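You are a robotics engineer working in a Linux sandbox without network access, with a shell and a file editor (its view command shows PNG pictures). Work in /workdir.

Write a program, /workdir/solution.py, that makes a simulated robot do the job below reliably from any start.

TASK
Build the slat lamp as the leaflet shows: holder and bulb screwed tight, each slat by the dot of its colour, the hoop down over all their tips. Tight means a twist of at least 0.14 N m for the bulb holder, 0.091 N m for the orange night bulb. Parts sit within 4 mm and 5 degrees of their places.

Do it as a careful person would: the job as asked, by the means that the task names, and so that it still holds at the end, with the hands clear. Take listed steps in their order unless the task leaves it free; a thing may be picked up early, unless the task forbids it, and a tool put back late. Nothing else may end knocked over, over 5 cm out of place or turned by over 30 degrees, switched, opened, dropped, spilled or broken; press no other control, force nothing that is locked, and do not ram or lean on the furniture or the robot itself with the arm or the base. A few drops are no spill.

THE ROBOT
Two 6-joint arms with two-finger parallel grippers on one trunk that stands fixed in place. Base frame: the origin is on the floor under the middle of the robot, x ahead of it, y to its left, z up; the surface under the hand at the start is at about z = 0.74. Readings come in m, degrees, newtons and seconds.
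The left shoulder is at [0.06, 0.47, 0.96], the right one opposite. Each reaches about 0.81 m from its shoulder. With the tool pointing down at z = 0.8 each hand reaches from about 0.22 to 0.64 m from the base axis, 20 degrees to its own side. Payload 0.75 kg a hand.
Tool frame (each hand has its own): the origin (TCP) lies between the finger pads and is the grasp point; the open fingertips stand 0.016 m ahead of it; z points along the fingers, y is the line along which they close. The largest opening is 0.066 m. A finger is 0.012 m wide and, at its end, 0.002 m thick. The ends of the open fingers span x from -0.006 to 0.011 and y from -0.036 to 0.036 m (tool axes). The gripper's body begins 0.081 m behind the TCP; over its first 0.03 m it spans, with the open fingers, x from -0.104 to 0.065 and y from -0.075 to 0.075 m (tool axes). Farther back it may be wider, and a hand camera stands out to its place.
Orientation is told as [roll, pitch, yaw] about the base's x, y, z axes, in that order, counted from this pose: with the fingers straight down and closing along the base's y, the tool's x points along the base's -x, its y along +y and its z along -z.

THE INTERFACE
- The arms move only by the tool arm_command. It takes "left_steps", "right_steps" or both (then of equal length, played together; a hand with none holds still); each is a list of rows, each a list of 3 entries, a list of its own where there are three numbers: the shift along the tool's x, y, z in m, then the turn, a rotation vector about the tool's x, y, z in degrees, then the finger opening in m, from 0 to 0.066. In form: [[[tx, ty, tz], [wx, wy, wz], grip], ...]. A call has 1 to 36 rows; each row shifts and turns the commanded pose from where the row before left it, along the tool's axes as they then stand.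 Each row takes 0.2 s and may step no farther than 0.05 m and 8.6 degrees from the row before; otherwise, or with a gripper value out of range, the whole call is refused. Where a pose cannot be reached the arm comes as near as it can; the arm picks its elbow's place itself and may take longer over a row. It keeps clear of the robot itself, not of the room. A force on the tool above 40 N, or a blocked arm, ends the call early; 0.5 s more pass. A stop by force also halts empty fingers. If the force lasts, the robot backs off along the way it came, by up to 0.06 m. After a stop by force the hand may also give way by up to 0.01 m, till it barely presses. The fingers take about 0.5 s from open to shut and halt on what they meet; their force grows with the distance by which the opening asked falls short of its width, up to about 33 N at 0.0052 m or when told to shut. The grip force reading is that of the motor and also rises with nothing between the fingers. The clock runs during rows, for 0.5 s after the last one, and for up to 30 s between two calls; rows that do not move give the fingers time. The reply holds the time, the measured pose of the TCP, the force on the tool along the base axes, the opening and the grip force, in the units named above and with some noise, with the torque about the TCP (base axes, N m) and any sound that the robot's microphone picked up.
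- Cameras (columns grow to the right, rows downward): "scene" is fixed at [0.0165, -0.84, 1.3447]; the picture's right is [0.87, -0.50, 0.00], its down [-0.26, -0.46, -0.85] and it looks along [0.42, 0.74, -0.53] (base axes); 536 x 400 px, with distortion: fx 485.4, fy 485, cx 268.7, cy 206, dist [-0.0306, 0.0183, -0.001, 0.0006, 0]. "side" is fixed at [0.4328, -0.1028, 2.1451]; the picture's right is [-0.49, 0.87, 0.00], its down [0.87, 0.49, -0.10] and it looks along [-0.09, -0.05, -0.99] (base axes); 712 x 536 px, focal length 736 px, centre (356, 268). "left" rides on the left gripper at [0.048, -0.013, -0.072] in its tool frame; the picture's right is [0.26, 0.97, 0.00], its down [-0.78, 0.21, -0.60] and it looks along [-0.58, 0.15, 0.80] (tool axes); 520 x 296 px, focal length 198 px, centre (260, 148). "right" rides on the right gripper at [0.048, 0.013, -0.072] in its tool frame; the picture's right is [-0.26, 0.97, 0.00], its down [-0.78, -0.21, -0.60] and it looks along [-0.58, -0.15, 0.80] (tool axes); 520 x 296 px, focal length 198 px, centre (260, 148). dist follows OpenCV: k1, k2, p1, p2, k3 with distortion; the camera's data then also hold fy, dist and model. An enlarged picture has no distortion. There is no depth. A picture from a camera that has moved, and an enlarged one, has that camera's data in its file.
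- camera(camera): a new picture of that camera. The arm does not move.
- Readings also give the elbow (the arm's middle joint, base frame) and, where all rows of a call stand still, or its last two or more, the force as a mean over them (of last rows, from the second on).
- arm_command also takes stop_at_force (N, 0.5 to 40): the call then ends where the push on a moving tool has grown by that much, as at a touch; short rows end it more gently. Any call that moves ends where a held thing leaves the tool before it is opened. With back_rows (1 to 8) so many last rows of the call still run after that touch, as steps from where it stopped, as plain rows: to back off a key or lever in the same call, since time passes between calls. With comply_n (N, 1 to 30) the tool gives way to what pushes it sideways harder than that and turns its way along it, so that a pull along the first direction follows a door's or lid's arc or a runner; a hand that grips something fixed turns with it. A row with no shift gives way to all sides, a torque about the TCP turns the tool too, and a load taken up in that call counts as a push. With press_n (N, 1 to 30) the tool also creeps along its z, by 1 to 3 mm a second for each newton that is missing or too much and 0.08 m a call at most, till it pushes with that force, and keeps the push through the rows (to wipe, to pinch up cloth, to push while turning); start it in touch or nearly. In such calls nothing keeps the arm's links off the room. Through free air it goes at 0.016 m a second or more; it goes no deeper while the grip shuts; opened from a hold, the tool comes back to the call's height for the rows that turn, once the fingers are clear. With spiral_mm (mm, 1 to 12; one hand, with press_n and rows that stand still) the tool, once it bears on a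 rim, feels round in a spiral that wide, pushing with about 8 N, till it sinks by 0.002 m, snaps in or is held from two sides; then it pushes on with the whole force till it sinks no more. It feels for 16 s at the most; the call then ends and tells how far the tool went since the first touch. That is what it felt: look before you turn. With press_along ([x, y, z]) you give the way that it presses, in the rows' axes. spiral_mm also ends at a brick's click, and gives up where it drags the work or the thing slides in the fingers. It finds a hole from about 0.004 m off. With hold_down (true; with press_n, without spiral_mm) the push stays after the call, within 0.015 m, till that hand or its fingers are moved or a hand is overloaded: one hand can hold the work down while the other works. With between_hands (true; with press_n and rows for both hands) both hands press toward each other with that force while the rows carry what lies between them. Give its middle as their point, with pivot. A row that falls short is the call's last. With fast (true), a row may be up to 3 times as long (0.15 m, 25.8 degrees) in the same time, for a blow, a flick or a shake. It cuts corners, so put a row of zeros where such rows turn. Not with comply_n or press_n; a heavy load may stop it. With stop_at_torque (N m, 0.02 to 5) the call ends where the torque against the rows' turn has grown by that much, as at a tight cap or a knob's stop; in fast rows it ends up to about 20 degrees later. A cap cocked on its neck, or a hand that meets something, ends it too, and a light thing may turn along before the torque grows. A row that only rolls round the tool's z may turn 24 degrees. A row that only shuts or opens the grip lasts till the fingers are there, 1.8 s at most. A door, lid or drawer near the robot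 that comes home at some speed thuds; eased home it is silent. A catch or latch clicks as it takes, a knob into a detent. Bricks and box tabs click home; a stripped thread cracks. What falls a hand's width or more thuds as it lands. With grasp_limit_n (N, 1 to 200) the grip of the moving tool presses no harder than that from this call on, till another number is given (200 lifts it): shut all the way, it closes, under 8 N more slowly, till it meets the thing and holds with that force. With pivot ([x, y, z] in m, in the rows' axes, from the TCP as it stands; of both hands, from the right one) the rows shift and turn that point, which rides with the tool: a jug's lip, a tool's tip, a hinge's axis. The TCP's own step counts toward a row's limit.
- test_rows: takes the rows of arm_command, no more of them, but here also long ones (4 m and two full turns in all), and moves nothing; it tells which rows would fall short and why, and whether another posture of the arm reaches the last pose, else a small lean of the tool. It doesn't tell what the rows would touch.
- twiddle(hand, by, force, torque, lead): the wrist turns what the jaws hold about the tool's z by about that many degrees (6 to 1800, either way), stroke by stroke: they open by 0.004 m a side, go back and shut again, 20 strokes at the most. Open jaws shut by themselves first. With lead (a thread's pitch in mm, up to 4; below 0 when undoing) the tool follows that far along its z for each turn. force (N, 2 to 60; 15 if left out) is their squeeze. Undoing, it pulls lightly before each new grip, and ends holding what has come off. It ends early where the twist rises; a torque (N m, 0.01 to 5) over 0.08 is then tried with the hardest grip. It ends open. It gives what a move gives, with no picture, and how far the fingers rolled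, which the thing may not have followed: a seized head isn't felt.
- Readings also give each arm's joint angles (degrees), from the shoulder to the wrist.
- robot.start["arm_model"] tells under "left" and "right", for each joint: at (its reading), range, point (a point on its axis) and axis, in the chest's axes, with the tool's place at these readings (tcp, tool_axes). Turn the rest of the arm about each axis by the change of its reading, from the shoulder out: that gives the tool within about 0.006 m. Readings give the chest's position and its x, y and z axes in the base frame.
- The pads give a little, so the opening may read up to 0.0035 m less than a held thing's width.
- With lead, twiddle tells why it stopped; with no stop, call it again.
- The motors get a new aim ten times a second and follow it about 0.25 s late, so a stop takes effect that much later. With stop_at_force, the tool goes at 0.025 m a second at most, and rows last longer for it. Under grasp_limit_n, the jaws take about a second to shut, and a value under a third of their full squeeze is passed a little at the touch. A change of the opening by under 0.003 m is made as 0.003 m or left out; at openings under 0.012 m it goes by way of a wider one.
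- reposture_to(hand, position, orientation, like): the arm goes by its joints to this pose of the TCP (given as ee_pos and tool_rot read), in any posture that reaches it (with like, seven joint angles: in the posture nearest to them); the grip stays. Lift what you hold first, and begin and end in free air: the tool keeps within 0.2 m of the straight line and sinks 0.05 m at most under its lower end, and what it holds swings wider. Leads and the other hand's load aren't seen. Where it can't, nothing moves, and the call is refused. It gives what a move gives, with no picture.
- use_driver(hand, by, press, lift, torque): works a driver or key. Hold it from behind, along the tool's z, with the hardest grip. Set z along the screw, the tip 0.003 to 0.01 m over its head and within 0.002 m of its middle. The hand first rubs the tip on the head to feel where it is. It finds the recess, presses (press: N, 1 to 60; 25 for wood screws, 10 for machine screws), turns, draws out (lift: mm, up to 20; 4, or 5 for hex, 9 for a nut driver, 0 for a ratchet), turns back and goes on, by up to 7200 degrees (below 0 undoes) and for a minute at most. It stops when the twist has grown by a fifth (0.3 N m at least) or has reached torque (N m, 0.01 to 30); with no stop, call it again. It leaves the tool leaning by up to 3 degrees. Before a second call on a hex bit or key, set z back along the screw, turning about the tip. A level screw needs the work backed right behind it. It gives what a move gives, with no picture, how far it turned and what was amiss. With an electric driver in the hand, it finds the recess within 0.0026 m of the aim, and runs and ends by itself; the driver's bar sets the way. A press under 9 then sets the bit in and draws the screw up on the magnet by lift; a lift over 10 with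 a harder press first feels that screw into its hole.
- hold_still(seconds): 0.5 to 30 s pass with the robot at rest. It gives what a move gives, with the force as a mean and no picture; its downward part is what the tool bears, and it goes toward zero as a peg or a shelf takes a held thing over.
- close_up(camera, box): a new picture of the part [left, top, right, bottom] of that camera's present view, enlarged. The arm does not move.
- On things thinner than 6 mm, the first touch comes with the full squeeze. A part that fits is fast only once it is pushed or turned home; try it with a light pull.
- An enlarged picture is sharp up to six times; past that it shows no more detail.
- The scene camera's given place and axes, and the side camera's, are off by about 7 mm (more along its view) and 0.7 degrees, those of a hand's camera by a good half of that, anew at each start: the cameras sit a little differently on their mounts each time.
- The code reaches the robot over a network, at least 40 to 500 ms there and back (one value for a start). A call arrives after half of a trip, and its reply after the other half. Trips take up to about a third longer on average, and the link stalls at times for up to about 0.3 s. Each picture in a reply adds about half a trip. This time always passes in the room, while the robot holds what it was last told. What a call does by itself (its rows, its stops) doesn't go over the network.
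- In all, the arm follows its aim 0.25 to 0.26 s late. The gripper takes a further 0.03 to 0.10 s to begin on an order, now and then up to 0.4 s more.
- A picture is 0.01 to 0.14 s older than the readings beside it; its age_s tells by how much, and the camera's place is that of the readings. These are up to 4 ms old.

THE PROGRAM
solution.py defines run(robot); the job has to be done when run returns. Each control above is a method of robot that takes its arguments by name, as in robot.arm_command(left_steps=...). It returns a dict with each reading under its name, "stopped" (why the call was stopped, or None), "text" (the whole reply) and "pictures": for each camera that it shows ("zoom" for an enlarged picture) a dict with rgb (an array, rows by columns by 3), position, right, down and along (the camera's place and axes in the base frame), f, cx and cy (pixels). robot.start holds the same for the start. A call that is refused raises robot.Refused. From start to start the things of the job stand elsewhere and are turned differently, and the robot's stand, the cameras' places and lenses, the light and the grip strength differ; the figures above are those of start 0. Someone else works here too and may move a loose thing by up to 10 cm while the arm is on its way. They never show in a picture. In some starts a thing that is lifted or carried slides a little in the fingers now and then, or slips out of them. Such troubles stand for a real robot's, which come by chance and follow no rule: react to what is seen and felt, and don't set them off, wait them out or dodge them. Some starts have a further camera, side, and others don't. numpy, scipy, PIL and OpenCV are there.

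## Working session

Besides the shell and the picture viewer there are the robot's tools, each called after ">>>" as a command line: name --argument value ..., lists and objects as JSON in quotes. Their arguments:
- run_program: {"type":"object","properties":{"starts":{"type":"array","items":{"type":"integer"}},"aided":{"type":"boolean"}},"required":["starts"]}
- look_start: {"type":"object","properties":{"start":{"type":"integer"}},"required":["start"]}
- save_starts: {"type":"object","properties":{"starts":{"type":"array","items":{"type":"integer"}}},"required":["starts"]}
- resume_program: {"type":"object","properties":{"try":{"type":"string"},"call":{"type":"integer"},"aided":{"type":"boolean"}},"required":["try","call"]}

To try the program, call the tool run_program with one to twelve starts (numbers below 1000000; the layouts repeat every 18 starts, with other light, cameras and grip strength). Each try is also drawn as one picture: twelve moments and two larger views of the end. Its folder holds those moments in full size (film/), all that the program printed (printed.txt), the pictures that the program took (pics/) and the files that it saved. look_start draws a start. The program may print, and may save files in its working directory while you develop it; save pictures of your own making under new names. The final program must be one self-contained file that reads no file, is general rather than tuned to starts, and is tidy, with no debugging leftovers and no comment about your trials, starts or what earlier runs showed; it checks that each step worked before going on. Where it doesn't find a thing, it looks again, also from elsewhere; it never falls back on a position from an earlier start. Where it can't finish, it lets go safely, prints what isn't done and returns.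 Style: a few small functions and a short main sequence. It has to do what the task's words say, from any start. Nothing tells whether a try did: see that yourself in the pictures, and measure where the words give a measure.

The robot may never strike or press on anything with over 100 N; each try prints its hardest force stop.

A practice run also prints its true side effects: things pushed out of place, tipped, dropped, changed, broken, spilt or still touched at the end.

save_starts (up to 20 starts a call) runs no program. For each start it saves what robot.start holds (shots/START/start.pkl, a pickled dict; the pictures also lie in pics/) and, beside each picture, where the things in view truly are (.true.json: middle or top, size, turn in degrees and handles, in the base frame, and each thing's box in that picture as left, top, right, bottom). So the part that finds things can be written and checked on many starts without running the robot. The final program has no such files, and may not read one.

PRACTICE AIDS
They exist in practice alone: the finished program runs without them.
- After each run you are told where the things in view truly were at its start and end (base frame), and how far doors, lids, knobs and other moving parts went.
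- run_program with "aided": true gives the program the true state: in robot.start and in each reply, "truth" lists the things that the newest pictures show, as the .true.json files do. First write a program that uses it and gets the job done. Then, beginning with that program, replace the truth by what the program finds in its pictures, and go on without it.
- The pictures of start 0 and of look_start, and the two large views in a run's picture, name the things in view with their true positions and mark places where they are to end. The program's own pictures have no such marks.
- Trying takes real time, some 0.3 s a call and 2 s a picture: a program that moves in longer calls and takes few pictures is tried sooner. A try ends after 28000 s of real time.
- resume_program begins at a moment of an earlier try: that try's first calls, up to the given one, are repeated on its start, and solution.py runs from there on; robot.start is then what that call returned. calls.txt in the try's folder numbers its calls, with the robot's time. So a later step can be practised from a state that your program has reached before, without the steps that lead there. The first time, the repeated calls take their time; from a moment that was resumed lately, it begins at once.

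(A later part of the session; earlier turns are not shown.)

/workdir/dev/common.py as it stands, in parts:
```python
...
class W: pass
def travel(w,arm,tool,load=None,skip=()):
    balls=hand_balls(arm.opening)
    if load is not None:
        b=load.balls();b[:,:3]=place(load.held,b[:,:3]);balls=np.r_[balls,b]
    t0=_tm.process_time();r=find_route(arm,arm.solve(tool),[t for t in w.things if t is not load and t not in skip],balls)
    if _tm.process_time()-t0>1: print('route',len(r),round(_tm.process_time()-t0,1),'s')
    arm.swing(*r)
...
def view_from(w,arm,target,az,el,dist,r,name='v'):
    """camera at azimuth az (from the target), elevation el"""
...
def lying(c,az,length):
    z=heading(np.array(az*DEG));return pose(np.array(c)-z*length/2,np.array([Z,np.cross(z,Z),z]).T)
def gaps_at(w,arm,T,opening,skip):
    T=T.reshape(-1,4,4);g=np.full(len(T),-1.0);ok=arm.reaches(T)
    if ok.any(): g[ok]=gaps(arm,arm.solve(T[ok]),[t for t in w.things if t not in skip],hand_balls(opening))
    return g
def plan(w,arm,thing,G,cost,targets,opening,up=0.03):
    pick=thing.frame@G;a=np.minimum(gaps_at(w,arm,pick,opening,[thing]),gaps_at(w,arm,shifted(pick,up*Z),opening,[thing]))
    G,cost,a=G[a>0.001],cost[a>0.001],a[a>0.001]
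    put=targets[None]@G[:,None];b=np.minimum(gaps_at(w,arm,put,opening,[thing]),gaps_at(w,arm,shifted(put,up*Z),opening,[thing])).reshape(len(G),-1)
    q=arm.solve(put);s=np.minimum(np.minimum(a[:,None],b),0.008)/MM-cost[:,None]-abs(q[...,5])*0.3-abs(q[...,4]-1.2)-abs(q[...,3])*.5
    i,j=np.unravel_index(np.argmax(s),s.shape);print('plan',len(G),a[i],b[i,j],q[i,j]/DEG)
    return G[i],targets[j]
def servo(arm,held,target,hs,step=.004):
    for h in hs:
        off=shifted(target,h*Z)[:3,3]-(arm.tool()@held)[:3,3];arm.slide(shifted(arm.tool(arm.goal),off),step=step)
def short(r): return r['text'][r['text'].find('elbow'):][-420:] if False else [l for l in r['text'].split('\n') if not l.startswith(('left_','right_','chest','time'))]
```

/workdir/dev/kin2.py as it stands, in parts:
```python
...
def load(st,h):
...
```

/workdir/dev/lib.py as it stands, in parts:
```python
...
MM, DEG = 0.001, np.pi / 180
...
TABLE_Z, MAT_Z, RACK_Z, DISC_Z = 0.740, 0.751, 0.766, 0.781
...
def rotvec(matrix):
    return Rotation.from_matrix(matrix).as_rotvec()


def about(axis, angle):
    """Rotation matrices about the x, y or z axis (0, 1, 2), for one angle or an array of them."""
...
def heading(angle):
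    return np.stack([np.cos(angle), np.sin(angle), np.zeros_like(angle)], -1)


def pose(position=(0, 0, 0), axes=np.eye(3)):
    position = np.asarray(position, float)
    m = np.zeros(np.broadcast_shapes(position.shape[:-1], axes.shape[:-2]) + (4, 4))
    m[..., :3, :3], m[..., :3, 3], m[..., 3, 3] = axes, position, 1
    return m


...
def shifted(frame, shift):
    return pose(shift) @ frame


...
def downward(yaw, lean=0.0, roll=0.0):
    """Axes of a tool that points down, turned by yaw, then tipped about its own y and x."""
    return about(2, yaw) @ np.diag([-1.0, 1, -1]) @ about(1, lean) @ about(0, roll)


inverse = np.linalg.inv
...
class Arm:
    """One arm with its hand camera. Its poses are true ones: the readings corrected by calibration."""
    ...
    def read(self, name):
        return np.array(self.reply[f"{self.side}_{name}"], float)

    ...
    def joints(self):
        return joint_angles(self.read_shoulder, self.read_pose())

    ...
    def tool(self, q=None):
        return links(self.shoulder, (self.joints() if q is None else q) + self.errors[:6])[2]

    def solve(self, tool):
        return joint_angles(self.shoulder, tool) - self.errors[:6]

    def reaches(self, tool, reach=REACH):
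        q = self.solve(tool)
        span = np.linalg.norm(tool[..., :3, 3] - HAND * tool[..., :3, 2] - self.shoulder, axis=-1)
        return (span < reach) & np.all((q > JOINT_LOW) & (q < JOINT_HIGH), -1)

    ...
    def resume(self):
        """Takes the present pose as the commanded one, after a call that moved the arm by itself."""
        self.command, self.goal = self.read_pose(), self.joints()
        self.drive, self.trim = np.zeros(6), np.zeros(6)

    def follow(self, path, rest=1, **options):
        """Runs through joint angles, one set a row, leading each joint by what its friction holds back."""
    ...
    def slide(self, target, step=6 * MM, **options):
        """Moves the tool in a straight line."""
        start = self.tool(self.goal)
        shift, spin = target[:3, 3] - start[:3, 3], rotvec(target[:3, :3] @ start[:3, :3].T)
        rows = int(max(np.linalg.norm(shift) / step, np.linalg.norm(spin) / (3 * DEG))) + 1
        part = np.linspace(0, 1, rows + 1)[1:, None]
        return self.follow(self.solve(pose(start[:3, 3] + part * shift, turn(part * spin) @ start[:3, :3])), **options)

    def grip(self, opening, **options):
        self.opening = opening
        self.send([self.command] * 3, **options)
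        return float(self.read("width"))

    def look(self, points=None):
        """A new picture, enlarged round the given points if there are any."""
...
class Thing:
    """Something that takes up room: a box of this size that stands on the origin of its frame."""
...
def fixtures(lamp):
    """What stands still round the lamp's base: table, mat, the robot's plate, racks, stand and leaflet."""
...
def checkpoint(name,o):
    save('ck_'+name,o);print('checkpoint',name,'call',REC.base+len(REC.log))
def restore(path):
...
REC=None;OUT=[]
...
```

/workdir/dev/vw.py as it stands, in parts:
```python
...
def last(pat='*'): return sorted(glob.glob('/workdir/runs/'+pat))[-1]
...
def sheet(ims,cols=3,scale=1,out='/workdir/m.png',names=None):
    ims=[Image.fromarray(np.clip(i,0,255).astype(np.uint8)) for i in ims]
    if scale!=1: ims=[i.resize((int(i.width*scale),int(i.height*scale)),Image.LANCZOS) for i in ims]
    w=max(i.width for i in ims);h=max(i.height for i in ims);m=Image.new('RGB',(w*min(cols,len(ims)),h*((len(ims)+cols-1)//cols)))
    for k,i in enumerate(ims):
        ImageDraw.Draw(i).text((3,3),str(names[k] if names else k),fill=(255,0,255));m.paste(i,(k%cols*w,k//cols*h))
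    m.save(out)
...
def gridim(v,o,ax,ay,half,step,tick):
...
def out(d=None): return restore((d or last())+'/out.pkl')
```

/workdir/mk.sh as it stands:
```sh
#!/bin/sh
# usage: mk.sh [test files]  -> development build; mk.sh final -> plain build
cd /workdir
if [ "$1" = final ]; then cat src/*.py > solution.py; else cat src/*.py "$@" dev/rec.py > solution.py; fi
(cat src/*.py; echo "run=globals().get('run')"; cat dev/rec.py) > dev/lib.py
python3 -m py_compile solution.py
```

>>> resume_program --try "010_start1" --call 25

```text
start 1: the program crashed; ended at 77 s after 0 calls; force stops 0; side effects: none; picture: runs/012_start1/film.png
truly, at the start (base frame, m): shade slat middle [0.324, -0.295, 0.813], turned -90.0 degrees; shade slat middle [0.278, 0.015, 0.813], turned -90.0 degrees; shade slat middle [0.416, -0.295, 0.813], turned -90.0 degrees; shade slat middle [0.462, 0.015, 0.813], turned -90.0 degrees; shade slat middle [0.37, 0.015, 0.813], turned -90.0 degrees; shade slat middle [0.462, -0.295, 0.813], turned -90.0 degrees; shade slat middle [0.508, 0.015, 0.813], turned -90.0 degrees; shade slat middle [0.278, -0.295, 0.813], turned -90.0 degrees; shade slat middle [0.508, -0.295, 0.813], turned -90.0 degrees; shade slat middle [0.416, 0.015, 0.813], turned -90.0 degrees; shade slat middle [0.324, 0.015, 0.813], turned -90.0 degrees; shade slat middle [0.37, -0.295, 0.813], turned -90.0 degrees; grooved hoop middle [0.394, 0.231, 0.758], turned -36.0 degrees; bulb holder middle [0.307, -0.352, 0.766], turned 23.0 degrees; orange night bulb middle [0.447, -0.474, 0.763], turned -120.0 degrees; slotted lamp base middle [0.405, -0.14, 0.771], turned -90.0 degrees
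truly, at the end (base frame, m): shade slat middle [0.324, -0.295, 0.813], turned -90.0 degrees; shade slat middle [0.278, 0.015, 0.813], turned -90.0 degrees; shade slat middle [0.416, -0.295, 0.813], turned -90.0 degrees; shade slat middle [0.462, 0.015, 0.813], turned -90.0 degrees; shade slat middle [0.37, 0.015, 0.813], turned -90.0 degrees; shade slat middle [0.462, -0.295, 0.813], turned -90.0 degrees; shade slat middle [0.508, 0.015, 0.813], turned -90.0 degrees; shade slat middle [0.278, -0.295, 0.813], turned -90.0 degrees; shade slat middle [0.508, -0.295, 0.813], turned -90.0 degrees; shade slat middle [0.416, 0.015, 0.813], turned -90.0 degrees; shade slat middle [0.324, 0.015, 0.813], turned -90.0 degrees; shade slat middle [0.37, -0.295, 0.813], turned -90.0 degrees; grooved hoop middle [0.394, 0.231, 0.758], turned -36.0 degrees; bulb holder middle [0.307, -0.352, 0.766], turned 23.0 degrees; orange night bulb middle [0.447, -0.474, 0.763], turned -120.0 degrees; slotted lamp base middle [0.405, -0.14, 0.771], turned -90.0 degrees
[-0.57  0.   -0.82] [-0.57  0.   -0.82]
Traceback (most recent call last):
  File "solution.py", line 605, in run
    try: _run(r)
         ~~~~^^^
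  File "solution.py", line 542, in run
    g,tg=plan(w,R,H,G,np.array(c),pose(o+0.0*Z,about(2,np.arange(24)*15*DEG)),0.042);print(g)
         ~~~~^^^^^^^^^^^^^^^^^^^^^^^^^^^^^^^^^^^^^^^^^^^^^^^^^^^^^^^^^^^^^^^^^^^^^^^
  File "solution.py", line 526, in plan
    put=targets[None]@G[:,None];b=np.minimum(gaps_at(w,arm,put,opening,[thing]),gaps_at(w,arm,shifted(put,up*Z),opening,[thing])).reshape(len(G),-1)
                                  ~~~~~~~~~~~~~~~~~~~~~~~~~~~~~~~~~~~~~~~~~~~~~~~~~~~~~~~~~~~~~~~~~~~~~~~~~~~~~~~~~~~~~~~~~~~~~~~~~~~~~~~^^^^^^^^^^^
ValueError: cannot reshape array of size 0 into shape (0,newaxis)
```

```bash
cd /workdir && cat >> dev/vw.py <<'E'
def layout(s):
    import json
    d=pickle.load(open(f'/workdir/shots/{s}/start.pkl','rb'));T={}
    for c in d['pictures']:
        for t in json.load(open(f'/workdir/shots/{s}/pics/000_{c}.true.json'))['things']: T[t['name']]=t
    class Rb: start=d
    return Rb,T
E
cd dev && cat > feas.py <<'E'
from vw import *
exec(open('common.py').read())
def grasps(along,betas,spins):
    G=[];c=[]
    for a in along:
      for b in betas:
        for f in(0,1):
          for sp in spins:
            ax=about(2,sp*DEG)@downward(f*np.pi,(b if f==0 else -b)*DEG);G.append(pose(np.array([0,0,a])-ax@[0.003,0,0.006],ax));c.append((b,f,sp))
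    return np.array(G),np.array(c)
for s in range(18):
    Rb,T=layout(s);w=W();R=Arm(Rb,'right');o=np.r_[T['slotted lamp base']['centre'][:2],DISC_Z];lamp=pose(o)
    sl=[Thing('slat',pose([o[0]-0.127+0.046*i,o[1]+y,MAT_Z],about(2,np.pi/2)),(0.022,0.011,0.125)) for y in(-.155,.155) for i in range(6)]
    h,b=T['bulb holder'],T['orange night bulb'];res=[]
    for t,L,D,al,z,az0 in((h,.038,.03,(.021,),.01,h['yaw']),(b,.06,.026,(.036,),.046,b['yaw']+90)):
        line=''
        for az in list(az0+np.array([0,180]))+list(range(0,360,30)):
            P=Thing('p',lying(t['centre'],az,L),(D,D,L));w.things=fixtures(lamp)+sl+[P]
            if t is h: w.things.append(Thing('b',lying(b['centre'],b['yaw']+90,.06),(.026,.026,.06)))
            G,c=grasps(al,range(35,91,5),(-24,-12,0,12,24))
            a=np.minimum(gaps_at(w,R,P.frame@G,D+.01,[P]),gaps_at(w,R,shifted(P.frame@G,.03*Z),D+.01,[P]))
            k=a>0.001;G,c,a=G[k],c[k],a[k];best=-1
            if len(G):
                put=pose(o+z*Z,about(2,np.arange(24)*15*DEG))[None]@G[:,None];g=gaps_at(w,R,put,D+.01,[P]).reshape(len(G),-1).max(1)
                best=np.minimum(a,g*.5).max()
            line+=f'{best*1e3:3.0f}' if best>0 else '  -'
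            if len(line)==6: line+=' |'
        res.append(line)
    print(f'{s:2d}',res[0],'   ',res[1])
E
time python3 feas.py
```

```text
 0   -  4 |  -  -  -  -  -  -  -  -  4  5  5  5       2  2 |  -  2  2  -  -  2  2  2  2  2  2  -
 1   -  - |  -  -  -  -  -  -  -  -  4  5  5  5       -  - |  -  -  2  -  -  -  -  -  2  2  -  -
 2   5  4 |  3  4  5  5  5  4  1  4  5  5  5  5       -  2 |  -  -  -  -  -  -  -  2  2  2  2  2
 3   5  5 |  5  5  5  5  5  4  4  5  5  5  5  4       2  2 |  2  2  2  2  2  1  -  2  2  2  -  1
 4   4  - |  -  -  -  -  -  -  -  4  4  4  4  4       -  - |  -  -  -  2  2  2  2  -  -  -  2  2
 5   1  4 |  4  4  4  4  5  5  4  5  5  5  5  5       -  2 |  1  2  2  2  2  -  -  1  2  2  -  -
 6   5  5 |  4  4  4  5  5  3  5  5  5  5  5  3       2  1 |  2  2  2  2  2  2  2  2  2  2  2  1
 7   -  4 |  2  -  -  -  -  -  2  1  5  4  4  4       -  1 |  -  -  2  2  2  2  -  -  -  2  2  -
 8   -  5 |  -  -  -  -  -  -  -  1  5  5  4  3       3  2 |  5  3  2  2  2  2  5  6  2  2  2  6
 9   5  5 |  4  4  5  4  5  4  4  5  5  5  5  5       2  2 |  2  2  2  2  2  2  2  2  2  2  2  2
10   5  4 |  8  8  4  5  5  8  8  8  4  5  5  8       2  2 |  2  1  2  2  2  2  2  2  2  2  2  2
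11   -  5 |  3  -  -  -  -  -  1  5  5  5  5  5       2  2 |  2  2  2  2  2  2  2  2  2  2  2  1
12   4  4 |  4  4  5  4  5  5  4  4  5  5  5  5       -  2 |  2  1  -  -  -  2  -  -  -  -  2  2
13   2  4 |  4  -  -  -  -  -  3  4  5  5  5  4       1  - |  2  2  2  -  -  -  2  2  -  -  2  2
14   4  4 |  3  3  1  4  4  5  3  5  5  5  2  3       2  2 |  1  2  2  2  2  2  2  2  2  2  2  2
15   -  3 |  3  3  4  4  5  5  4  4  5  5  5  5       -  2 |  2  -  -  -  2  2  2  2  -  -  -  2
16   9  8 |  9  8  5  5  4  7  8  8  5  5  5  8       -  - |  -  -  -  -  -  -  -  -  2  1  1  2
17   4  - |  -  -  -  -  -  -  -  1  5  4  4  -       2  2 |  1  2  2  2  2  2  2  2  2  2  2  2
real	0m29.497s
user	0m28.623s
sys	0m0.484s
```

```bash
cd /workdir && cat >> dev/common.py <<'E'
def rgrasps(along,betas,spins,pref):
    G=[];c=[]
    for a in along:
      for b in betas:
        for f in(0,1):
          for sp in spins:
            ax=about(2,sp*DEG)@downward(f*np.pi,(b if f==0 else -b)*DEG);G.append(pose(np.array([0,0,a])-ax@[0.003,0,0.009],ax));c.append(abs(b-pref)/20+abs(sp)/20)
    return np.array(G),np.array(c)
def take(w,R,H,g,op,**k):
    pick=H.frame@g;R.opening=op;travel(w,R,shifted(pick,.035*Z));servo(R,np.eye(4),pick,(.012,.005,0))
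    a=R.tool();wd=R.grip(0.0,**k);H.held=inverse(R.tool())@H.frame;H.held[1,3]=0;print('w',wd,(a[:3,3]-pick[:3,3])/MM,(R.tool()[:3,3]-pick[:3,3])/MM)
    R.slide(shifted(R.tool(R.goal),.035*Z))
def relay(w,R,H,c,az,along,op):
    G,cost=rgrasps(along,range(50,131,10),(-30,-15,0,15,30),90)
    g,tg=plan(w,R,H,G,cost,np.array([lying(c,az,H.size[2])]),op)
    take(w,R,H,g,op);travel(w,R,shifted(tg,.035*Z)@inverse(H.held),H);servo(R,H.held,tg,(.015,.005,0,-.001));R.grip(op);H.frame=tg;R.slide(shifted(R.tool(R.goal),.04*Z))
def stand_up(w,R,H,along,op,z,n):
    o=w.lamp[:3,3];G,c=rgrasps(along,range(35,80,5),(-24,-12,0,12,24),50)
    g,tg=plan(w,R,H,G,c,pose(o+z*Z,about(2,np.arange(24)*15*DEG)),op)
    take(w,R,H,g,op);OUT.append(('lift',R.look()))
    travel(w,R,shifted(tg,.035*Z)@inverse(H.held),H)
    foot=lambda:((R.tool()@H.held)[:3,3]-o)/MM
    servo(R,H.held,tg,(.015,.008,.004,.002));print(foot());OUT.append(('hover',R.look()))
    for k in range(n):
        R.slide(shifted(R.tool(R.goal),-.003*Z),step=.003);print(foot(),R.read('wrist_force'),rotvec((inverse(tg)@R.tool()@H.held)[:3,:3])/DEG)
    R.grip(op);OUT.append(('open',R.look()));R.slide(shifted(R.tool(R.goal),.045*Z))
def screw(w,R,z,op,tq,lead):
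    o=w.lamp[:3,3];R.opening=op
    T=pose(o+z*Z,downward(np.arange(24)*15*DEG));T=T[R.reaches(shifted(T,.04*Z))];T=T[np.argmin(abs(R.solve(T)[:,5]))]
    travel(w,R,shifted(T,.04*Z));servo(R,np.eye(4),T,(.02,.008,.003,0));OUT.append(('over',R.look()));checkpoint('over%d'%(z*1e3),w)
    for k in range(3):
        r=R.robot.twiddle(hand='right',by=900,force=15,torque=tq,lead=lead);R.reply=r;R.resume();print(r['stopped'],short(r),(R.tool()[:3,3]-o)/MM)
    OUT.append(('tight',R.look()))
E
cat > dev/t.py <<'E'
def run(robot):
    w=restore('/workdir/runs/010_start1/ck_cal.pkl');R=w.R;o=w.lamp[:3,3]
    H=[t for t in w.things if t.name=='bulb holder'][0];H.frame=lying([0.307,-0.352,0.766],203,0.038);H.size=np.array([.03,.03,.038])
    relay(w,R,H,[o[0]-.06,o[1]-.26,0.766],280,(.019,),.042)
    stand_up(w,R,H,(.021,),.042,.010,6)
    H.frame=pose(o+.008*Z);view_from(w,R,o+.02*Z,200,40,.2,.04)
    screw(w,R,.036,.042,.2,1.0)
E
./mk.sh dev/common.py dev/t.py
```

```text
(no output)
```

>>> resume_program --try "010_start1" --call 25

```text
start 1: the program ran to its end; ended at 274 s after 50 calls; force stops 0; side effects: slat holder is still touched; picture: runs/013_start1/film.png
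truly, at the start (base frame, m): shade slat middle [0.324, -0.295, 0.813], turned -90.0 degrees; shade slat middle [0.278, 0.015, 0.813], turned -90.0 degrees; shade slat middle [0.416, -0.295, 0.813], turned -90.0 degrees; shade slat middle [0.462, 0.015, 0.813], turned -90.0 degrees; shade slat middle [0.37, 0.015, 0.813], turned -90.0 degrees; shade slat middle [0.462, -0.295, 0.813], turned -90.0 degrees; shade slat middle [0.508, 0.015, 0.813], turned -90.0 degrees; shade slat middle [0.278, -0.295, 0.813], turned -90.0 degrees; shade slat middle [0.508, -0.295, 0.813], turned -90.0 degrees; shade slat middle [0.416, 0.015, 0.813], turned -90.0 degrees; shade slat middle [0.324, 0.015, 0.813], turned -90.0 degrees; shade slat middle [0.37, -0.295, 0.813], turned -90.0 degrees; grooved hoop middle [0.394, 0.231, 0.758], turned -36.0 degrees; bulb holder middle [0.307, -0.352, 0.766], turned 23.0 degrees; orange night bulb middle [0.447, -0.474, 0.763], turned -120.0 degrees; slotted lamp base middle [0.405, -0.14, 0.771], turned -90.0 degrees
truly, at the end (base frame, m): shade slat middle [0.324, -0.295, 0.813], turned -90.0 degrees; shade slat middle [0.278, 0.015, 0.813], turned -90.0 degrees; shade slat middle [0.416, -0.295, 0.813], turned -90.0 degrees; shade slat middle [0.462, 0.015, 0.813], turned -90.0 degrees; shade slat middle [0.37, 0.015, 0.813], turned -90.0 degrees; shade slat middle [0.462, -0.295, 0.813], turned -90.0 degrees; shade slat middle [0.508, 0.015, 0.813], turned -90.0 degrees; shade slat middle [0.278, -0.295, 0.813], turned -90.0 degrees; shade slat middle [0.508, -0.295, 0.813], turned -90.0 degrees; shade slat middle [0.416, 0.015, 0.813], turned -90.0 degrees; shade slat middle [0.324, 0.015, 0.813], turned -90.0 degrees; shade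 slat middle [0.37, -0.295, 0.813], turned -90.0 degrees; grooved hoop middle [0.394, 0.231, 0.758], turned -36.0 degrees; bulb holder middle [0.405, -0.141, 0.803], turned 125.0 degrees; orange night bulb middle [0.447, -0.475, 0.763], turned -120.0 degrees; slotted lamp base middle [0.405, -0.141, 0.771], turned -90.0 degrees
plan 2 0.0010335229102230517 0.001345299233664131 [  6.97 -55.59 111.59  11.94  48.06  79.89]
route 2 2.9 s
w 0.0285 [ 0.56  0.4  -0.29] [ 2.51 -0.3  -0.11]
plan 39 0.006567617159042215 0.009992727849630716 [ 63.7  -32.55  69.77 -47.88  76.55 -49.39]
w 0.0288 [ 0.74 -0.51  0.89] [ 0.54 -0.22  0.7 ]
route 3 2.4 s
[-0.06  0.93 10.69]
[-0.04  1.14 10.29] [-1.  -1.6  3.9] [0.4  0.12 0.03]
[-0.03  0.81  7.13] [-3.5 -5.3  3.5] [ 0.05  0.15 -0.29]
[0.09 0.84 6.83] [-3.7 -6.9  5.1] [-0.08  0.16 -0.44]
[0.25 1.12 6.46] [-6.4 -9.2 12.3] [-0.08  0.26 -0.34]
[0.4  1.2  6.48] [-6.3 -7.1 13. ] [-0.07  0.36 -0.24]
[0.87 1.36 6.33] [-8.1 -9.5 16.6] [-0.07  0.56 -0.14]
checkpoint over36 call 71
   [stopped at call 72 twiddle the arm has no room for the strokes ]
the arm has no room for the strokes ['fingers rolled: 281.0', 'strokes: 7', 'stopped: the arm has no room for the strokes'] [-1.09 -2.28 33.51]
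   [stopped at call 73 twiddle the arm has no room for the strokes ]
the arm has no room for the strokes ['fingers rolled: 34.0', 'strokes: 3', 'stopped: the arm has no room for the strokes'] [-1.31 -3.47 30.91]
   [stopped at call 74 twiddle the arm has no room for the strokes ]
the arm has no room for the strokes ['fingers rolled: 41.0', 'strokes: 3', 'stopped: the arm has no room for the strokes'] [-2.25 -4.23 29.32]
```

```bash
cd /workdir/dev && rm -f ../m.png; python3 - <<'E'
from vw import *
O=out();sheet([v.rgb for n,v in O],3,names=[n for n,v in O])
st,log=pickle.load(open(last()+'/log.pkl','rb'))
for n,k,r in log[-6:]:
    if n=='twiddle' or n=='arm_command': print(n,r['time_s'],r['right_joint angles'],r['right_width'],r['right_wrist_force'],r['right_wrist_torque'])
print(log[-4][2]['text'])
E
```

```text
arm_command 172.1 [44.6, 34.6, 0.0, 87.1, 0.0, 56.9, 0.2] 0.0416 [1.6, 0.7, 3.5] [-0.19, 0.14, 0.06]
twiddle 219.9 [44.6, 34.6, 0.0, 87.4, -0.1, 57.0, 149.8] 0.0291 [-2.1, -2.4, 0.3] [0.21, -0.12, 0.1]
twiddle 245.8 [44.5, 34.7, 0.0, 87.9, -0.1, 56.4, 150.1] 0.0294 [-1.1, -1.3, -0.2] [0.26, -0.18, 0.09]
twiddle 273.7 [44.4, 34.7, 0.0, 88.2, 0.3, 56.1, 175.1] 0.0288 [-1.4, 1.6, 0.0] [-0.3, -0.01, 0.02]
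time_s: 219.9
left_ee_pos: [0.2964, 0.5003, 1.0512]
left_tool_rot: [-1.1, -0.6, 0.1]
left_wrist_force: [-1.2, 0.3, 0.5]
left_wrist_torque: [-0.01, -0.01, 0.05]
left_width: 0.0659
left_gripper_force: 0.0
left_joint angles: [-8.3, -23.1, 0.0, 114.7, 1.1, 88.0, -8.3]
left_elbow: [-0.0022, 0.4611, 1.2591]
right_ee_pos: [0.3999, -0.1353, 0.8141]
right_tool_rot: [0.6, 0.7, -105.2]
right_wrist_force: [-2.1, -2.4, 0.3]
right_wrist_torque: [0.21, -0.12, 0.1]
right_width: 0.0291
right_gripper_force: 12.5
right_joint angles: [44.6, 34.6, 0.0, 87.4, -0.1, 57.0, 149.8]
right_elbow: [0.216, -0.3161, 1.173]
chest position: [0.0, 0.0, 0.96]
chest axes: [[1.0, 0.0, -0.0001], [0.0, 1.0, 0.0], [0.0001, 0.0, 1.0]]
fingers rolled: 281.0
strokes: 7
stopped: the arm has no room for the strokes
```

View /workdir/m.png

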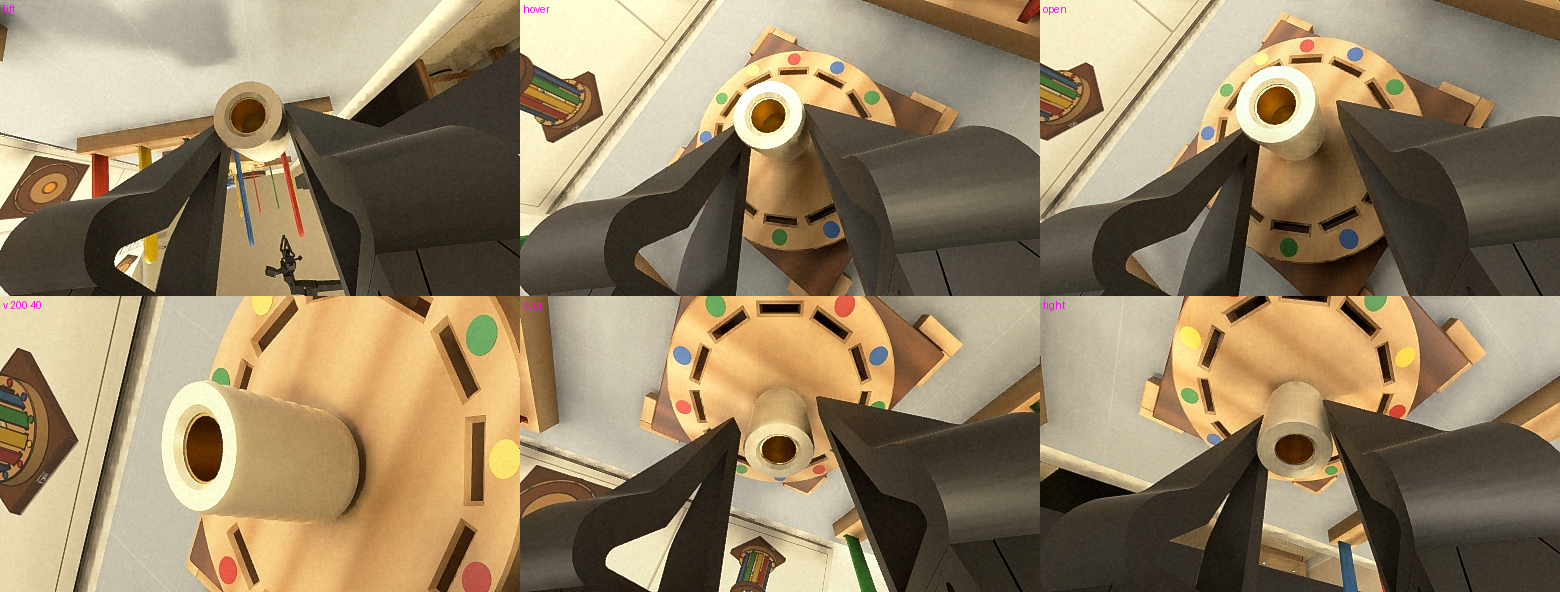

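```bash
cd /workdir && cat > dev/t.py <<'E'
def run(robot):
    w=restore('/workdir/runs/013_start1/ck_over36.pkl');R=w.R;o=w.lamp[:3,3]
    def roll(to,step=20,**k):
        q=R.goal.copy();n=int(abs(to*DEG-q[5])/(step*DEG))+1;P=np.tile(q,(n,1));P[:,5]=np.linspace(q[5],to*DEG,n+1)[1:];return R.follow(P,**k)
    def say(t):
        print(t,round(R.reply['time_s'],1),'roll',round(R.joints()[5]/DEG,1),'lag',round((R.goal-R.joints())[5]/DEG,2),(R.tool()[:3,3]-o)/MM,R.read('wrist_torque'),R.read('wrist_force'),R.read('width'),R.read('gripper_force'),R.reply.get('sound',''))
    for a in(-60,-120): roll(a);say('free')
    for a in(-90,-60): roll(a);say('free')
    for s in range(4):
        roll(-120);R.grip(0.0,grasp_limit_n=10);say('shut')
        for a in range(-80,121,40):
            ok=roll(a,10,stop_at_torque=0.25);say('turn')
            if not ok: break
        R.grip(0.042);OUT.append(('s',R.look()))
        if not ok: break
    R.slide(shifted(R.tool(R.goal),.04*Z))
E
./mk.sh dev/common.py dev/t.py
```

```text
(no output)
```

>>> resume_program --try "013_start1" --call 71

```text
start 1: the program ran to its end; ended at 248 s after 45 calls; force stops 0; side effects: none; picture: runs/014_start1/film.png
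truly, at the start (base frame, m): shade slat middle [0.324, -0.295, 0.813], turned -90.0 degrees; shade slat middle [0.278, 0.015, 0.813], turned -90.0 degrees; shade slat middle [0.416, -0.295, 0.813], turned -90.0 degrees; shade slat middle [0.462, 0.015, 0.813], turned -90.0 degrees; shade slat middle [0.37, 0.015, 0.813], turned -90.0 degrees; shade slat middle [0.462, -0.295, 0.813], turned -90.0 degrees; shade slat middle [0.508, 0.015, 0.813], turned -90.0 degrees; shade slat middle [0.278, -0.295, 0.813], turned -90.0 degrees; shade slat middle [0.508, -0.295, 0.813], turned -90.0 degrees; shade slat middle [0.416, 0.015, 0.813], turned -90.0 degrees; shade slat middle [0.324, 0.015, 0.813], turned -90.0 degrees; shade slat middle [0.37, -0.295, 0.813], turned -90.0 degrees; grooved hoop middle [0.394, 0.231, 0.758], turned -36.0 degrees; bulb holder middle [0.307, -0.352, 0.766], turned 23.0 degrees; orange night bulb middle [0.447, -0.474, 0.763], turned -120.0 degrees; slotted lamp base middle [0.405, -0.14, 0.771], turned -90.0 degrees
truly, at the end (base frame, m): shade slat middle [0.324, -0.295, 0.813], turned -90.0 degrees; shade slat middle [0.278, 0.015, 0.813], turned -90.0 degrees; shade slat middle [0.416, -0.295, 0.813], turned -90.0 degrees; shade slat middle [0.462, 0.015, 0.813], turned -90.0 degrees; shade slat middle [0.37, 0.015, 0.813], turned -90.0 degrees; shade slat middle [0.462, -0.295, 0.813], turned -90.0 degrees; shade slat middle [0.508, 0.015, 0.813], turned -90.0 degrees; shade slat middle [0.278, -0.295, 0.813], turned -90.0 degrees; shade slat middle [0.508, -0.295, 0.813], turned -90.0 degrees; shade slat middle [0.416, 0.015, 0.813], turned -90.0 degrees; shade slat middle [0.324, 0.015, 0.813], turned -90.0 degrees; shade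 slat middle [0.37, -0.295, 0.813], turned -90.0 degrees; grooved hoop middle [0.394, 0.231, 0.758], turned -36.0 degrees; bulb holder middle [0.404, -0.141, 0.801], turned -119.0 degrees; orange night bulb middle [0.447, -0.475, 0.763], turned -120.0 degrees; slotted lamp base middle [0.404, -0.141, 0.771], turned -90.0 degrees
 [-0.51 -1.05 31.16] [ 0.19 -0.27  0.1 ] [-3.9 -2.4 -0.9] 0.0288 9.1 
turn 187.0 roll 0.1 lag -0.08 [-0.3  -1.06 30.86] [ 0.31 -0.14  0.06] [-2.3 -1.7  0.6] 0.0288 8.5 
turn 188.8 roll 40.0 lag 0.01 [-0.32 -1.24 30.67] [ 0.37 -0.22  0.05] [-2.  -2.4  0. ] 0.0288 9.1 
turn 190.6 roll 79.8 lag 0.24 [-0.62 -1.35 30.48] [0.03 0.01 0.04] [-0.2  1.4  1.4] 0.0288 8.7 
turn 192.2 roll 119.7 lag 0.27 [-0.82 -1.54 30.38] [-0.08  0.19  0.01] [1.7 1.6 3.3] 0.0288 8.2 
shut 199.3 roll -119.9 lag -0.11 [-0.91 -1.15 29.69] [-0.14  0.23 -0.03] [2.2 3.5 1.5] 0.0288 9.2 
turn 200.9 roll -80.4 lag 0.37 [-0.81 -1.05 29.57] [-0.15  0.18  0.08] [4.3 4.  1. ] 0.0288 9.6 
turn 202.7 roll -40.2 lag 0.15 [-0.81 -1.05 29.37] [ 0.31 -0.15 -0.01] [-2.1 -1.7 -0.3] 0.0288 9.4 
turn 204.5 roll -0.2 lag 0.2 [-0.7  -1.16 29.37] [0.   0.16 0.03] [2.1 1.6 1.5] 0.0288 9.3 
turn 206.3 roll 39.8 lag 0.23 [-0.7  -1.26 29.27] [-0.02  0.15  0.07] [1.1 1.4 0.3] 0.0288 9.5 
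turn 208.1 roll 79.9 lag 0.15 [-0.71 -1.55 29.18] [-0.05  0.07  0.09] [0.9 0.8 0. ] 0.0288 8.6 
turn 209.7 roll 119.6 lag 0.38 [-0.72 -1.54 29.09] [-0.06  0.2   0.04] [1.  1.7 1. ] 0.0288 8.7 
shut 216.6 roll -119.8 lag -0.17 [-0.71 -1.45 28.89] [ 0.36 -0.18 -0.04] [-2.4 -3.1  0.5] 0.0288 8.7 
turn 218.2 roll -80.1 lag 0.13 [-0.71 -1.45 28.69] [-0.05  0.16  0.06] [1.7 1.  1. ] 0.0288 8.9 
turn 220.0 roll -40.0 lag 0.02 [-0.71 -1.46 28.58] [0.   0.06 0.08] [1.9 1.6 1. ] 0.0288 9.0 
turn 221.8 roll -0.0 lag 0.01 [-0.8  -1.46 28.48] [0.1  0.04 0.09] [0.9 1.7 0. ] 0.0288 9.1 
turn 223.6 roll 39.7 lag 0.31 [-0.81 -1.45 28.49] [ 0.07 -0.05  0.08] [ 0.6 -0.1  0.1] 0.0288 9.1 
turn 225.3 roll 79.6 lag 0.44 [-0.82 -1.44 28.39] [ 0.   -0.01  0.07] [0.8 1.9 0.2] 0.0288 9.4 
turn 226.9 roll 119.9 lag 0.15 [-0.92 -1.34 28.49] [-0.04  0.1   0.06] [1.2 1.6 0.3] 0.0288 8.8 
shut 234.2 roll -120.1 lag 0.1 [-1.22 -1.54 28.1 ] [-0.06 -0.04 -0.02] [-0.1  0.9 -0.8] 0.0288 9.0 
turn 235.8 roll -80.2 lag 0.2 [-1.02 -1.34 27.99] [-0.17  0.17  0.07] [ 5.2  5.1 -0.2] 0.0288 8.8 
turn 237.6 roll -40.2 lag 0.15 [-0.92 -1.34 27.68] [ 0.28 -0.23  0.06] [-1.6 -1.1 -0.2] 0.0288 9.3 
turn 239.4 roll -0.1 lag 0.13 [-0.81 -1.45 27.89] [-0.06  0.17  0.08] [2.9 2.7 1.1] 0.0288 8.7 
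turn 241.2 roll 39.7 lag 0.32 [-0.71 -1.55 27.79] [ 0.17 -0.12  0.04] [0.4 0.3 0. ] 0.0288 8.8 
turn 243.0 roll 79.8 lag 0.16 [-0.72 -1.64 27.59] [ 0.08 -0.05  0.12] [1.1 1.5 0.6] 0.0288 9.7 
turn 244.6 roll 119.8 lag 0.15 [-0.72 -1.64 27.61] [ 0.09 -0.02  0.03] [2.4 2.4 0.4] 0.0288 9.2
```

```bash
cd /workdir && python3 - <<'E'
s=open('dev/t.py').read()
s=s.replace("o=w.lamp[:3,3]\n","o=w.lamp[:3,3];R.reply=robot.start;R.resume();REC.base=115\n",1)
s=s.replace("    for a in(-60,-120): roll(a);say('free')\n    for a in(-90,-60): roll(a);say('free')\n","")
s=s.replace("range(4)","range(2)").replace("range(-80,121,40)","range(-100,121,20)").replace("ok=roll(a,10,stop_at_torque=0.25);say('turn')","ok=roll(a,10,stop_at_torque=0.25);say('turn');ok=ok and (R.goal-R.joints())[5]<3*DEG")
s=s.replace("(R.tool()[:3,3]-o)/MM,R.read('wrist_torque'),R.read('wrist_force'),R.read('width'),R.read('gripper_force')","round((R.tool()[2,3]-o[2])/MM,1),R.read('wrist_torque')[2],R.read('gripper_force')")
open('dev/t.py','w').write(s)
E
./mk.sh dev/common.py dev/t.py; head -12 runs/014_start1/printed.txt | cut -c1-150
```

```text
free 173.8 roll -59.4 lag -0.56 [-0.32 -2.06 32.26] [-0.19  0.13  0.05] [0.7 0.2 2.2] 0.0422 0.1 
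free 175.4 roll -119.9 lag -0.12 [-0.31 -1.36 31.74] [-0.21  0.12 -0.02] [3.1 2.7 2. ] 0.0422 0.1 
free 176.7 roll -89.8 lag -0.16 [-0.61 -1.66 31.56] [-0.14  0.11  0.02] [ 0.7 -0.6  2.8] 0.0422 0.1 
free 178.0 roll -59.7 lag -0.28 [-0.82 -2.66 31.68] [-0.04 -0.02  0.  ] [-2.3 -2.   0.8] 0.0422 0.1 
shut 181.8 roll -120.0 lag -0.05 [-0.92 -1.25 31.57] [ 0.24 -0.28  0.03] [-5.4 -5.4 -0.4] 0.0288 8.8 
turn 183.4 roll -80.2 lag 0.19 [-0.61 -1.05 31.37] [ 0.34 -0.28  0.02] [-6.2 -4.6  0.4] 0.0288 9.1 
turn 185.2 roll -40.5 lag 0.48 [-0.51 -1.05 31.16] [ 0.19 -0.27  0.1 ] [-3.9 -2.4 -0.9] 0.0288 9.1 
turn 187.0 roll 0.1 lag -0.08 [-0.3  -1.06 30.86] [ 0.31 -0.14  0.06] [-2.3 -1.7  0.6] 0.0288 8.5 
turn 188.8 roll 40.0 lag 0.01 [-0.32 -1.24 30.67] [ 0.37 -0.22  0.05] [-2.  -2.4  0. ] 0.0288 9.1 
turn 190.6 roll 79.8 lag 0.24 [-0.62 -1.35 30.48] [0.03 0.01 0.04] [-0.2  1.4  1.4] 0.0288 8.7 
turn 192.2 roll 119.7 lag 0.27 [-0.82 -1.54 30.38] [-0.08  0.19  0.01] [1.7 1.6 3.3] 0.0288 8.2 
shut 199.3 roll -119.9 lag -0.11 [-0.91 -1.15 29.69] [-0.14  0.23 -0.03] [2.2 3.5 1.5] 0.0288 9.2 
```

>>> resume_program --try "014_start1" --call 115

```text
start 1: the program ran to its end; ended at 300 s after 33 calls; force stops 0; side effects: none; picture: runs/015_start1/film.png
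truly, at the start (base frame, m): shade slat middle [0.324, -0.295, 0.813], turned -90.0 degrees; shade slat middle [0.278, 0.015, 0.813], turned -90.0 degrees; shade slat middle [0.416, -0.295, 0.813], turned -90.0 degrees; shade slat middle [0.462, 0.015, 0.813], turned -90.0 degrees; shade slat middle [0.37, 0.015, 0.813], turned -90.0 degrees; shade slat middle [0.462, -0.295, 0.813], turned -90.0 degrees; shade slat middle [0.508, 0.015, 0.813], turned -90.0 degrees; shade slat middle [0.278, -0.295, 0.813], turned -90.0 degrees; shade slat middle [0.508, -0.295, 0.813], turned -90.0 degrees; shade slat middle [0.416, 0.015, 0.813], turned -90.0 degrees; shade slat middle [0.324, 0.015, 0.813], turned -90.0 degrees; shade slat middle [0.37, -0.295, 0.813], turned -90.0 degrees; grooved hoop middle [0.394, 0.231, 0.758], turned -36.0 degrees; bulb holder middle [0.307, -0.352, 0.766], turned 23.0 degrees; orange night bulb middle [0.447, -0.474, 0.763], turned -120.0 degrees; slotted lamp base middle [0.405, -0.14, 0.771], turned -90.0 degrees
truly, at the end (base frame, m): shade slat middle [0.323, -0.295, 0.813], turned -90.0 degrees; shade slat middle [0.277, 0.015, 0.813], turned -90.0 degrees; shade slat middle [0.415, -0.295, 0.813], turned -90.0 degrees; shade slat middle [0.461, 0.015, 0.813], turned -90.0 degrees; shade slat middle [0.369, 0.015, 0.813], turned -90.0 degrees; shade slat middle [0.461, -0.295, 0.813], turned -90.0 degrees; shade slat middle [0.507, 0.015, 0.813], turned -90.0 degrees; shade slat middle [0.277, -0.295, 0.813], turned -90.0 degrees; shade slat middle [0.507, -0.295, 0.813], turned -90.0 degrees; shade slat middle [0.415, 0.015, 0.813], turned -90.0 degrees; shade slat middle [0.323, 0.015, 0.813], turned -90.0 degrees; shade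 slat middle [0.369, -0.295, 0.813], turned -90.0 degrees; grooved hoop middle [0.394, 0.231, 0.758], turned -36.0 degrees; bulb holder middle [0.406, -0.141, 0.8], turned 123.0 degrees; orange night bulb middle [0.447, -0.475, 0.763], turned -120.0 degrees; slotted lamp base middle [0.406, -0.141, 0.771], turned -90.0 degrees
shut 251.7 roll -120.3 lag 0.28 27.5 -0.01 9.2 
turn 252.9 roll -100.7 lag 0.73 27.5 0.12 9.6 
turn 254.3 roll -80.7 lag 0.74 27.4 0.06 9.4 
turn 255.7 roll -60.6 lag 0.63 27.3 0.04 9.5 
turn 256.9 roll -40.8 lag 0.8 27.2 0.06 9.2 
turn 258.3 roll -21.2 lag 1.24 27.2 0.21 9.1 
turn 259.7 roll -1.5 lag 1.46 27.0 0.24 9.2 
turn 261.1 roll 18.7 lag 1.32 26.9 0.21 8.9 
turn 262.5 roll 39.5 lag 0.54 26.9 0.07 8.1 
turn 264.2 roll 59.1 lag 0.86 26.9 0.1 9.4 
turn 266.0 roll 79.2 lag 0.81 27.4 0.12 7.8 
turn 268.3 roll 99.3 lag 0.67 28.4 0.16 8.9 
turn 270.0 roll 119.1 lag 0.94 31.8 0.11 8.1 
shut 277.1 roll -120.3 lag 0.29 29.5 0.0 9.4 
turn 278.7 roll -101.1 lag 1.1 29.3 0.18 9.9 
turn 280.1 roll -80.8 lag 0.78 29.9 0.19 10.9 
turn 281.5 roll -61.5 lag 1.47 29.6 0.23 8.9 
turn 283.2 roll -40.5 lag 0.5 29.8 0.06 7.5 
turn 284.7 roll -21.1 lag 1.06 29.6 0.23 11.1 
turn 286.6 roll -1.4 lag 1.35 29.4 0.27 8.6 
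turn 288.0 roll 19.1 lag 0.94 28.9 0.17 10.2 
turn 289.5 roll 39.3 lag 0.66 28.9 0.12 9.3 
turn 291.2 roll 59.6 lag 0.38 28.4 0.09 9.6 
turn 292.7 roll 79.5 lag 0.5 28.6 0.13 9.1 
turn 294.5 roll 99.3 lag 0.66 29.3 0.09 7.7 
turn 296.2 roll 119.0 lag 1.03 32.5 0.19 8.3
```

```bash
cd /workdir && cat > dev/t.py <<'E'
def run(robot):
    w=restore('/workdir/runs/013_start1/ck_over36.pkl');R=w.R;o=w.lamp[:3,3];R.reply=robot.start;R.resume();REC.base=115
    def roll(to,step=20,**k):
        q=R.goal.copy();n=int(abs(to*DEG-q[5])/(step*DEG))+1;P=np.tile(q,(n,1));P[:,5]=np.linspace(q[5],to*DEG,n+1)[1:];return R.follow(P,**k)
    def say(t):
        print(t,'%.1f lag %.2f tq %.2f'%(R.joints()[5]/DEG,(R.goal-R.joints())[5]/DEG,R.read('wrist_torque')[2]),[l for l in R.reply['text'].split('\n') if 'sound' in l or 'hear' in l] or '',end=' | ')
    roll(-120);R.grip(0.0,grasp_limit_n=200);say('shut')
    print(roll(0,8,stop_at_torque=0.08));say('stop');a=R.joints()[5]/DEG
    for k in range(26):
        a+=4;roll(a,4);say('')
        if k==8: checkpoint('tight',w)
    R.grip(0.042)
E
./mk.sh dev/common.py dev/t.py
```

```text
(no output)
```

>>> resume_program --try "014_start1" --call 115

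```text
start 1: the program ran to its end; ended at 288 s after 30 calls; force stops 0; side effects: none; picture: runs/016_start1/film.png
truly, at the start (base frame, m): shade slat middle [0.324, -0.295, 0.813], turned -90.0 degrees; shade slat middle [0.278, 0.015, 0.813], turned -90.0 degrees; shade slat middle [0.416, -0.295, 0.813], turned -90.0 degrees; shade slat middle [0.462, 0.015, 0.813], turned -90.0 degrees; shade slat middle [0.37, 0.015, 0.813], turned -90.0 degrees; shade slat middle [0.462, -0.295, 0.813], turned -90.0 degrees; shade slat middle [0.508, 0.015, 0.813], turned -90.0 degrees; shade slat middle [0.278, -0.295, 0.813], turned -90.0 degrees; shade slat middle [0.508, -0.295, 0.813], turned -90.0 degrees; shade slat middle [0.416, 0.015, 0.813], turned -90.0 degrees; shade slat middle [0.324, 0.015, 0.813], turned -90.0 degrees; shade slat middle [0.37, -0.295, 0.813], turned -90.0 degrees; grooved hoop middle [0.394, 0.231, 0.758], turned -36.0 degrees; bulb holder middle [0.307, -0.352, 0.766], turned 23.0 degrees; orange night bulb middle [0.447, -0.474, 0.763], turned -120.0 degrees; slotted lamp base middle [0.405, -0.14, 0.771], turned -90.0 degrees
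truly, at the end (base frame, m): shade slat middle [0.323, -0.295, 0.813], turned -90.0 degrees; shade slat middle [0.277, 0.015, 0.813], turned -90.0 degrees; shade slat middle [0.415, -0.295, 0.813], turned -90.0 degrees; shade slat middle [0.461, 0.015, 0.813], turned -90.0 degrees; shade slat middle [0.369, 0.015, 0.813], turned -90.0 degrees; shade slat middle [0.461, -0.295, 0.813], turned -90.0 degrees; shade slat middle [0.507, 0.015, 0.813], turned -90.0 degrees; shade slat middle [0.277, -0.295, 0.813], turned -90.0 degrees; shade slat middle [0.507, -0.295, 0.813], turned -90.0 degrees; shade slat middle [0.415, 0.015, 0.813], turned -90.0 degrees; shade slat middle [0.323, 0.015, 0.813], turned -90.0 degrees; shade slat middle [0.369, -0.295, 0.813], turned -90.0 degrees; grooved hoop middle [0.394, 0.231, 0.758], turned -36.0 degrees; bulb holder middle [0.406, -0.141, 0.8], turned 123.0 degrees; orange night bulb middle [0.447, -0.475, 0.763], turned -120.0 degrees; slotted lamp base middle [0.406, -0.141, 0.771], turned -90.0 degrees
shut -120.2 lag 0.23 tq -0.08  |    [stopped at call 118 arm_command stopped in row 14 (right hand): the torque grew by the amount asked; the commanded pose is now the measured one ]
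False
stop -16.5 lag 0.00 tq -0.20  |  -14.5 lag 2.02 tq 0.18  |  -11.0 lag 2.47 tq 0.31  |  -6.9 lag 2.37 tq 0.32  |  -3.0 lag 2.50 tq 0.33  |  0.2 lag 3.33 tq 0.54  |  3.6 lag 3.84 tq 0.64  |  7.6 lag 3.87 tq 0.66  |  12.8 lag 2.69 tq 0.32  |  16.9 lag 2.54 tq 0.33  | checkpoint tight call 127
 20.4 lag 3.11 tq 0.52  |  24.0 lag 3.44 tq 0.63  |  28.2 lag 3.33 tq 0.52  |  31.6 lag 3.90 tq 0.67  |  36.0 lag 3.46 tq 0.54  |  40.1 lag 3.39 tq 0.54  |  44.7 lag 2.76 tq 0.42  |  48.0 lag 3.45 tq 0.51  |  52.4 lag 3.07 tq 0.54  |  54.9 lag 4.54 tq 0.76  |  61.3 lag 2.23 tq 0.27  |  66.0 lag 1.47 tq 0.12  |  69.3 lag 2.22 tq 0.20  |  73.3 lag 2.24 tq 0.24  |  77.0 lag 2.50 tq 0.28  |  80.7 lag 2.76 tq 0.40  |  84.8 lag 2.73 tq 0.30  |
```

```bash
cd /workdir && cat > dev/t.py <<'E'
def run(robot):
    w=restore('/workdir/runs/016_start1/ck_tight.pkl');R=w.R;o=w.lamp[:3,3]
    def roll(to,step=20,**k):
        q=R.goal.copy();n=int(abs(to*DEG-q[5])/(step*DEG))+1;P=np.tile(q,(n,1));P[:,5]=np.linspace(q[5],to*DEG,n+1)[1:];return R.follow(P,**k)
    def say(t):
        print(t,'%.1f lag %.2f tq %.2f z %.1f'%(R.joints()[5]/DEG,(R.goal-R.joints())[5]/DEG,R.read('wrist_torque')[2],(R.tool()[2,3]-o[2])/MM),[l for l in R.reply['text'].split('\n') if 'sound' in l or 'hear' in l] or '',end=' | ')
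    R.grip(.042);R.slide(shifted(R.tool(R.goal),.05*Z));o+=[.001,-.001,0]
    [t for t in w.things if t.name=='bulb holder'][0].frame=pose(o)
    B=[t for t in w.things if 'night' in t.name][0];B.frame=lying([0.447,-0.475,0.763],150,0.06);B.size=np.array([.026,.026,.06])
    relay(w,R,B,[o[0]-.06,o[1]-.26,0.7635],280,(.028,.034,.04,.046),.033)
    stand_up(w,R,B,(.038,),.038,.034,6)
    B.frame=pose(o+.026*Z);view_from(w,R,o+.04*Z,200,40,.2,.05)
    R.opening=.04;T=pose(o+.074*Z,downward(np.arange(24)*15*DEG));T=T[R.reaches(shifted(T,.04*Z))];T=T[np.argmin(abs(R.solve(T)[:,5]+2))]
    travel(w,R,shifted(T,.04*Z));servo(R,np.eye(4),T,(.02,.008,.003,0));OUT.append(('over',R.look()));checkpoint('bulb',w)
    for s in range(8):
        roll(-130);R.grip(0.0,grasp_limit_n=12);say('shut')
        ok=roll(130,10,stop_at_torque=0.06);say('turn');print()
        if not ok: break
        R.grip(0.04)
    a=R.joints()[5]/DEG;checkpoint('bulbstop',w)
    for k in range(10):
        a+=4;roll(a,4);say('')
    R.grip(.04);R.slide(shifted(R.tool(R.goal),.05*Z));checkpoint('bulbtight',w);view_from(w,R,o+.04*Z,200,40,.2,.05)
E
./mk.sh dev/common.py dev/t.py; cd dev; rm -f ../m.png; python3 - <<'E'
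from vw import *
O=out(last('011*'))
z=heading(np.array(150*DEG));c=np.array([.447,-.474,.763])
ims=[gridim(O[8][1],c-z*0,z,np.cross(z,Z),.036,.00012,.005)]
z=heading(np.array(203*DEG));c=np.array([0.307,-0.352,0.766])
ims+=[gridim(O[4][1],c,z,np.cross(z,Z),.024,.00008,.005),gridim(O[1][1],c+z*.019,np.cross(z,Z),-Z,.02,.00007,.005),gridim(O[0][1],c-z*.019,np.cross(z,Z),-Z,.02,.00007,.005)]
sheet(ims,2)
E
```

```text
(no output)
```

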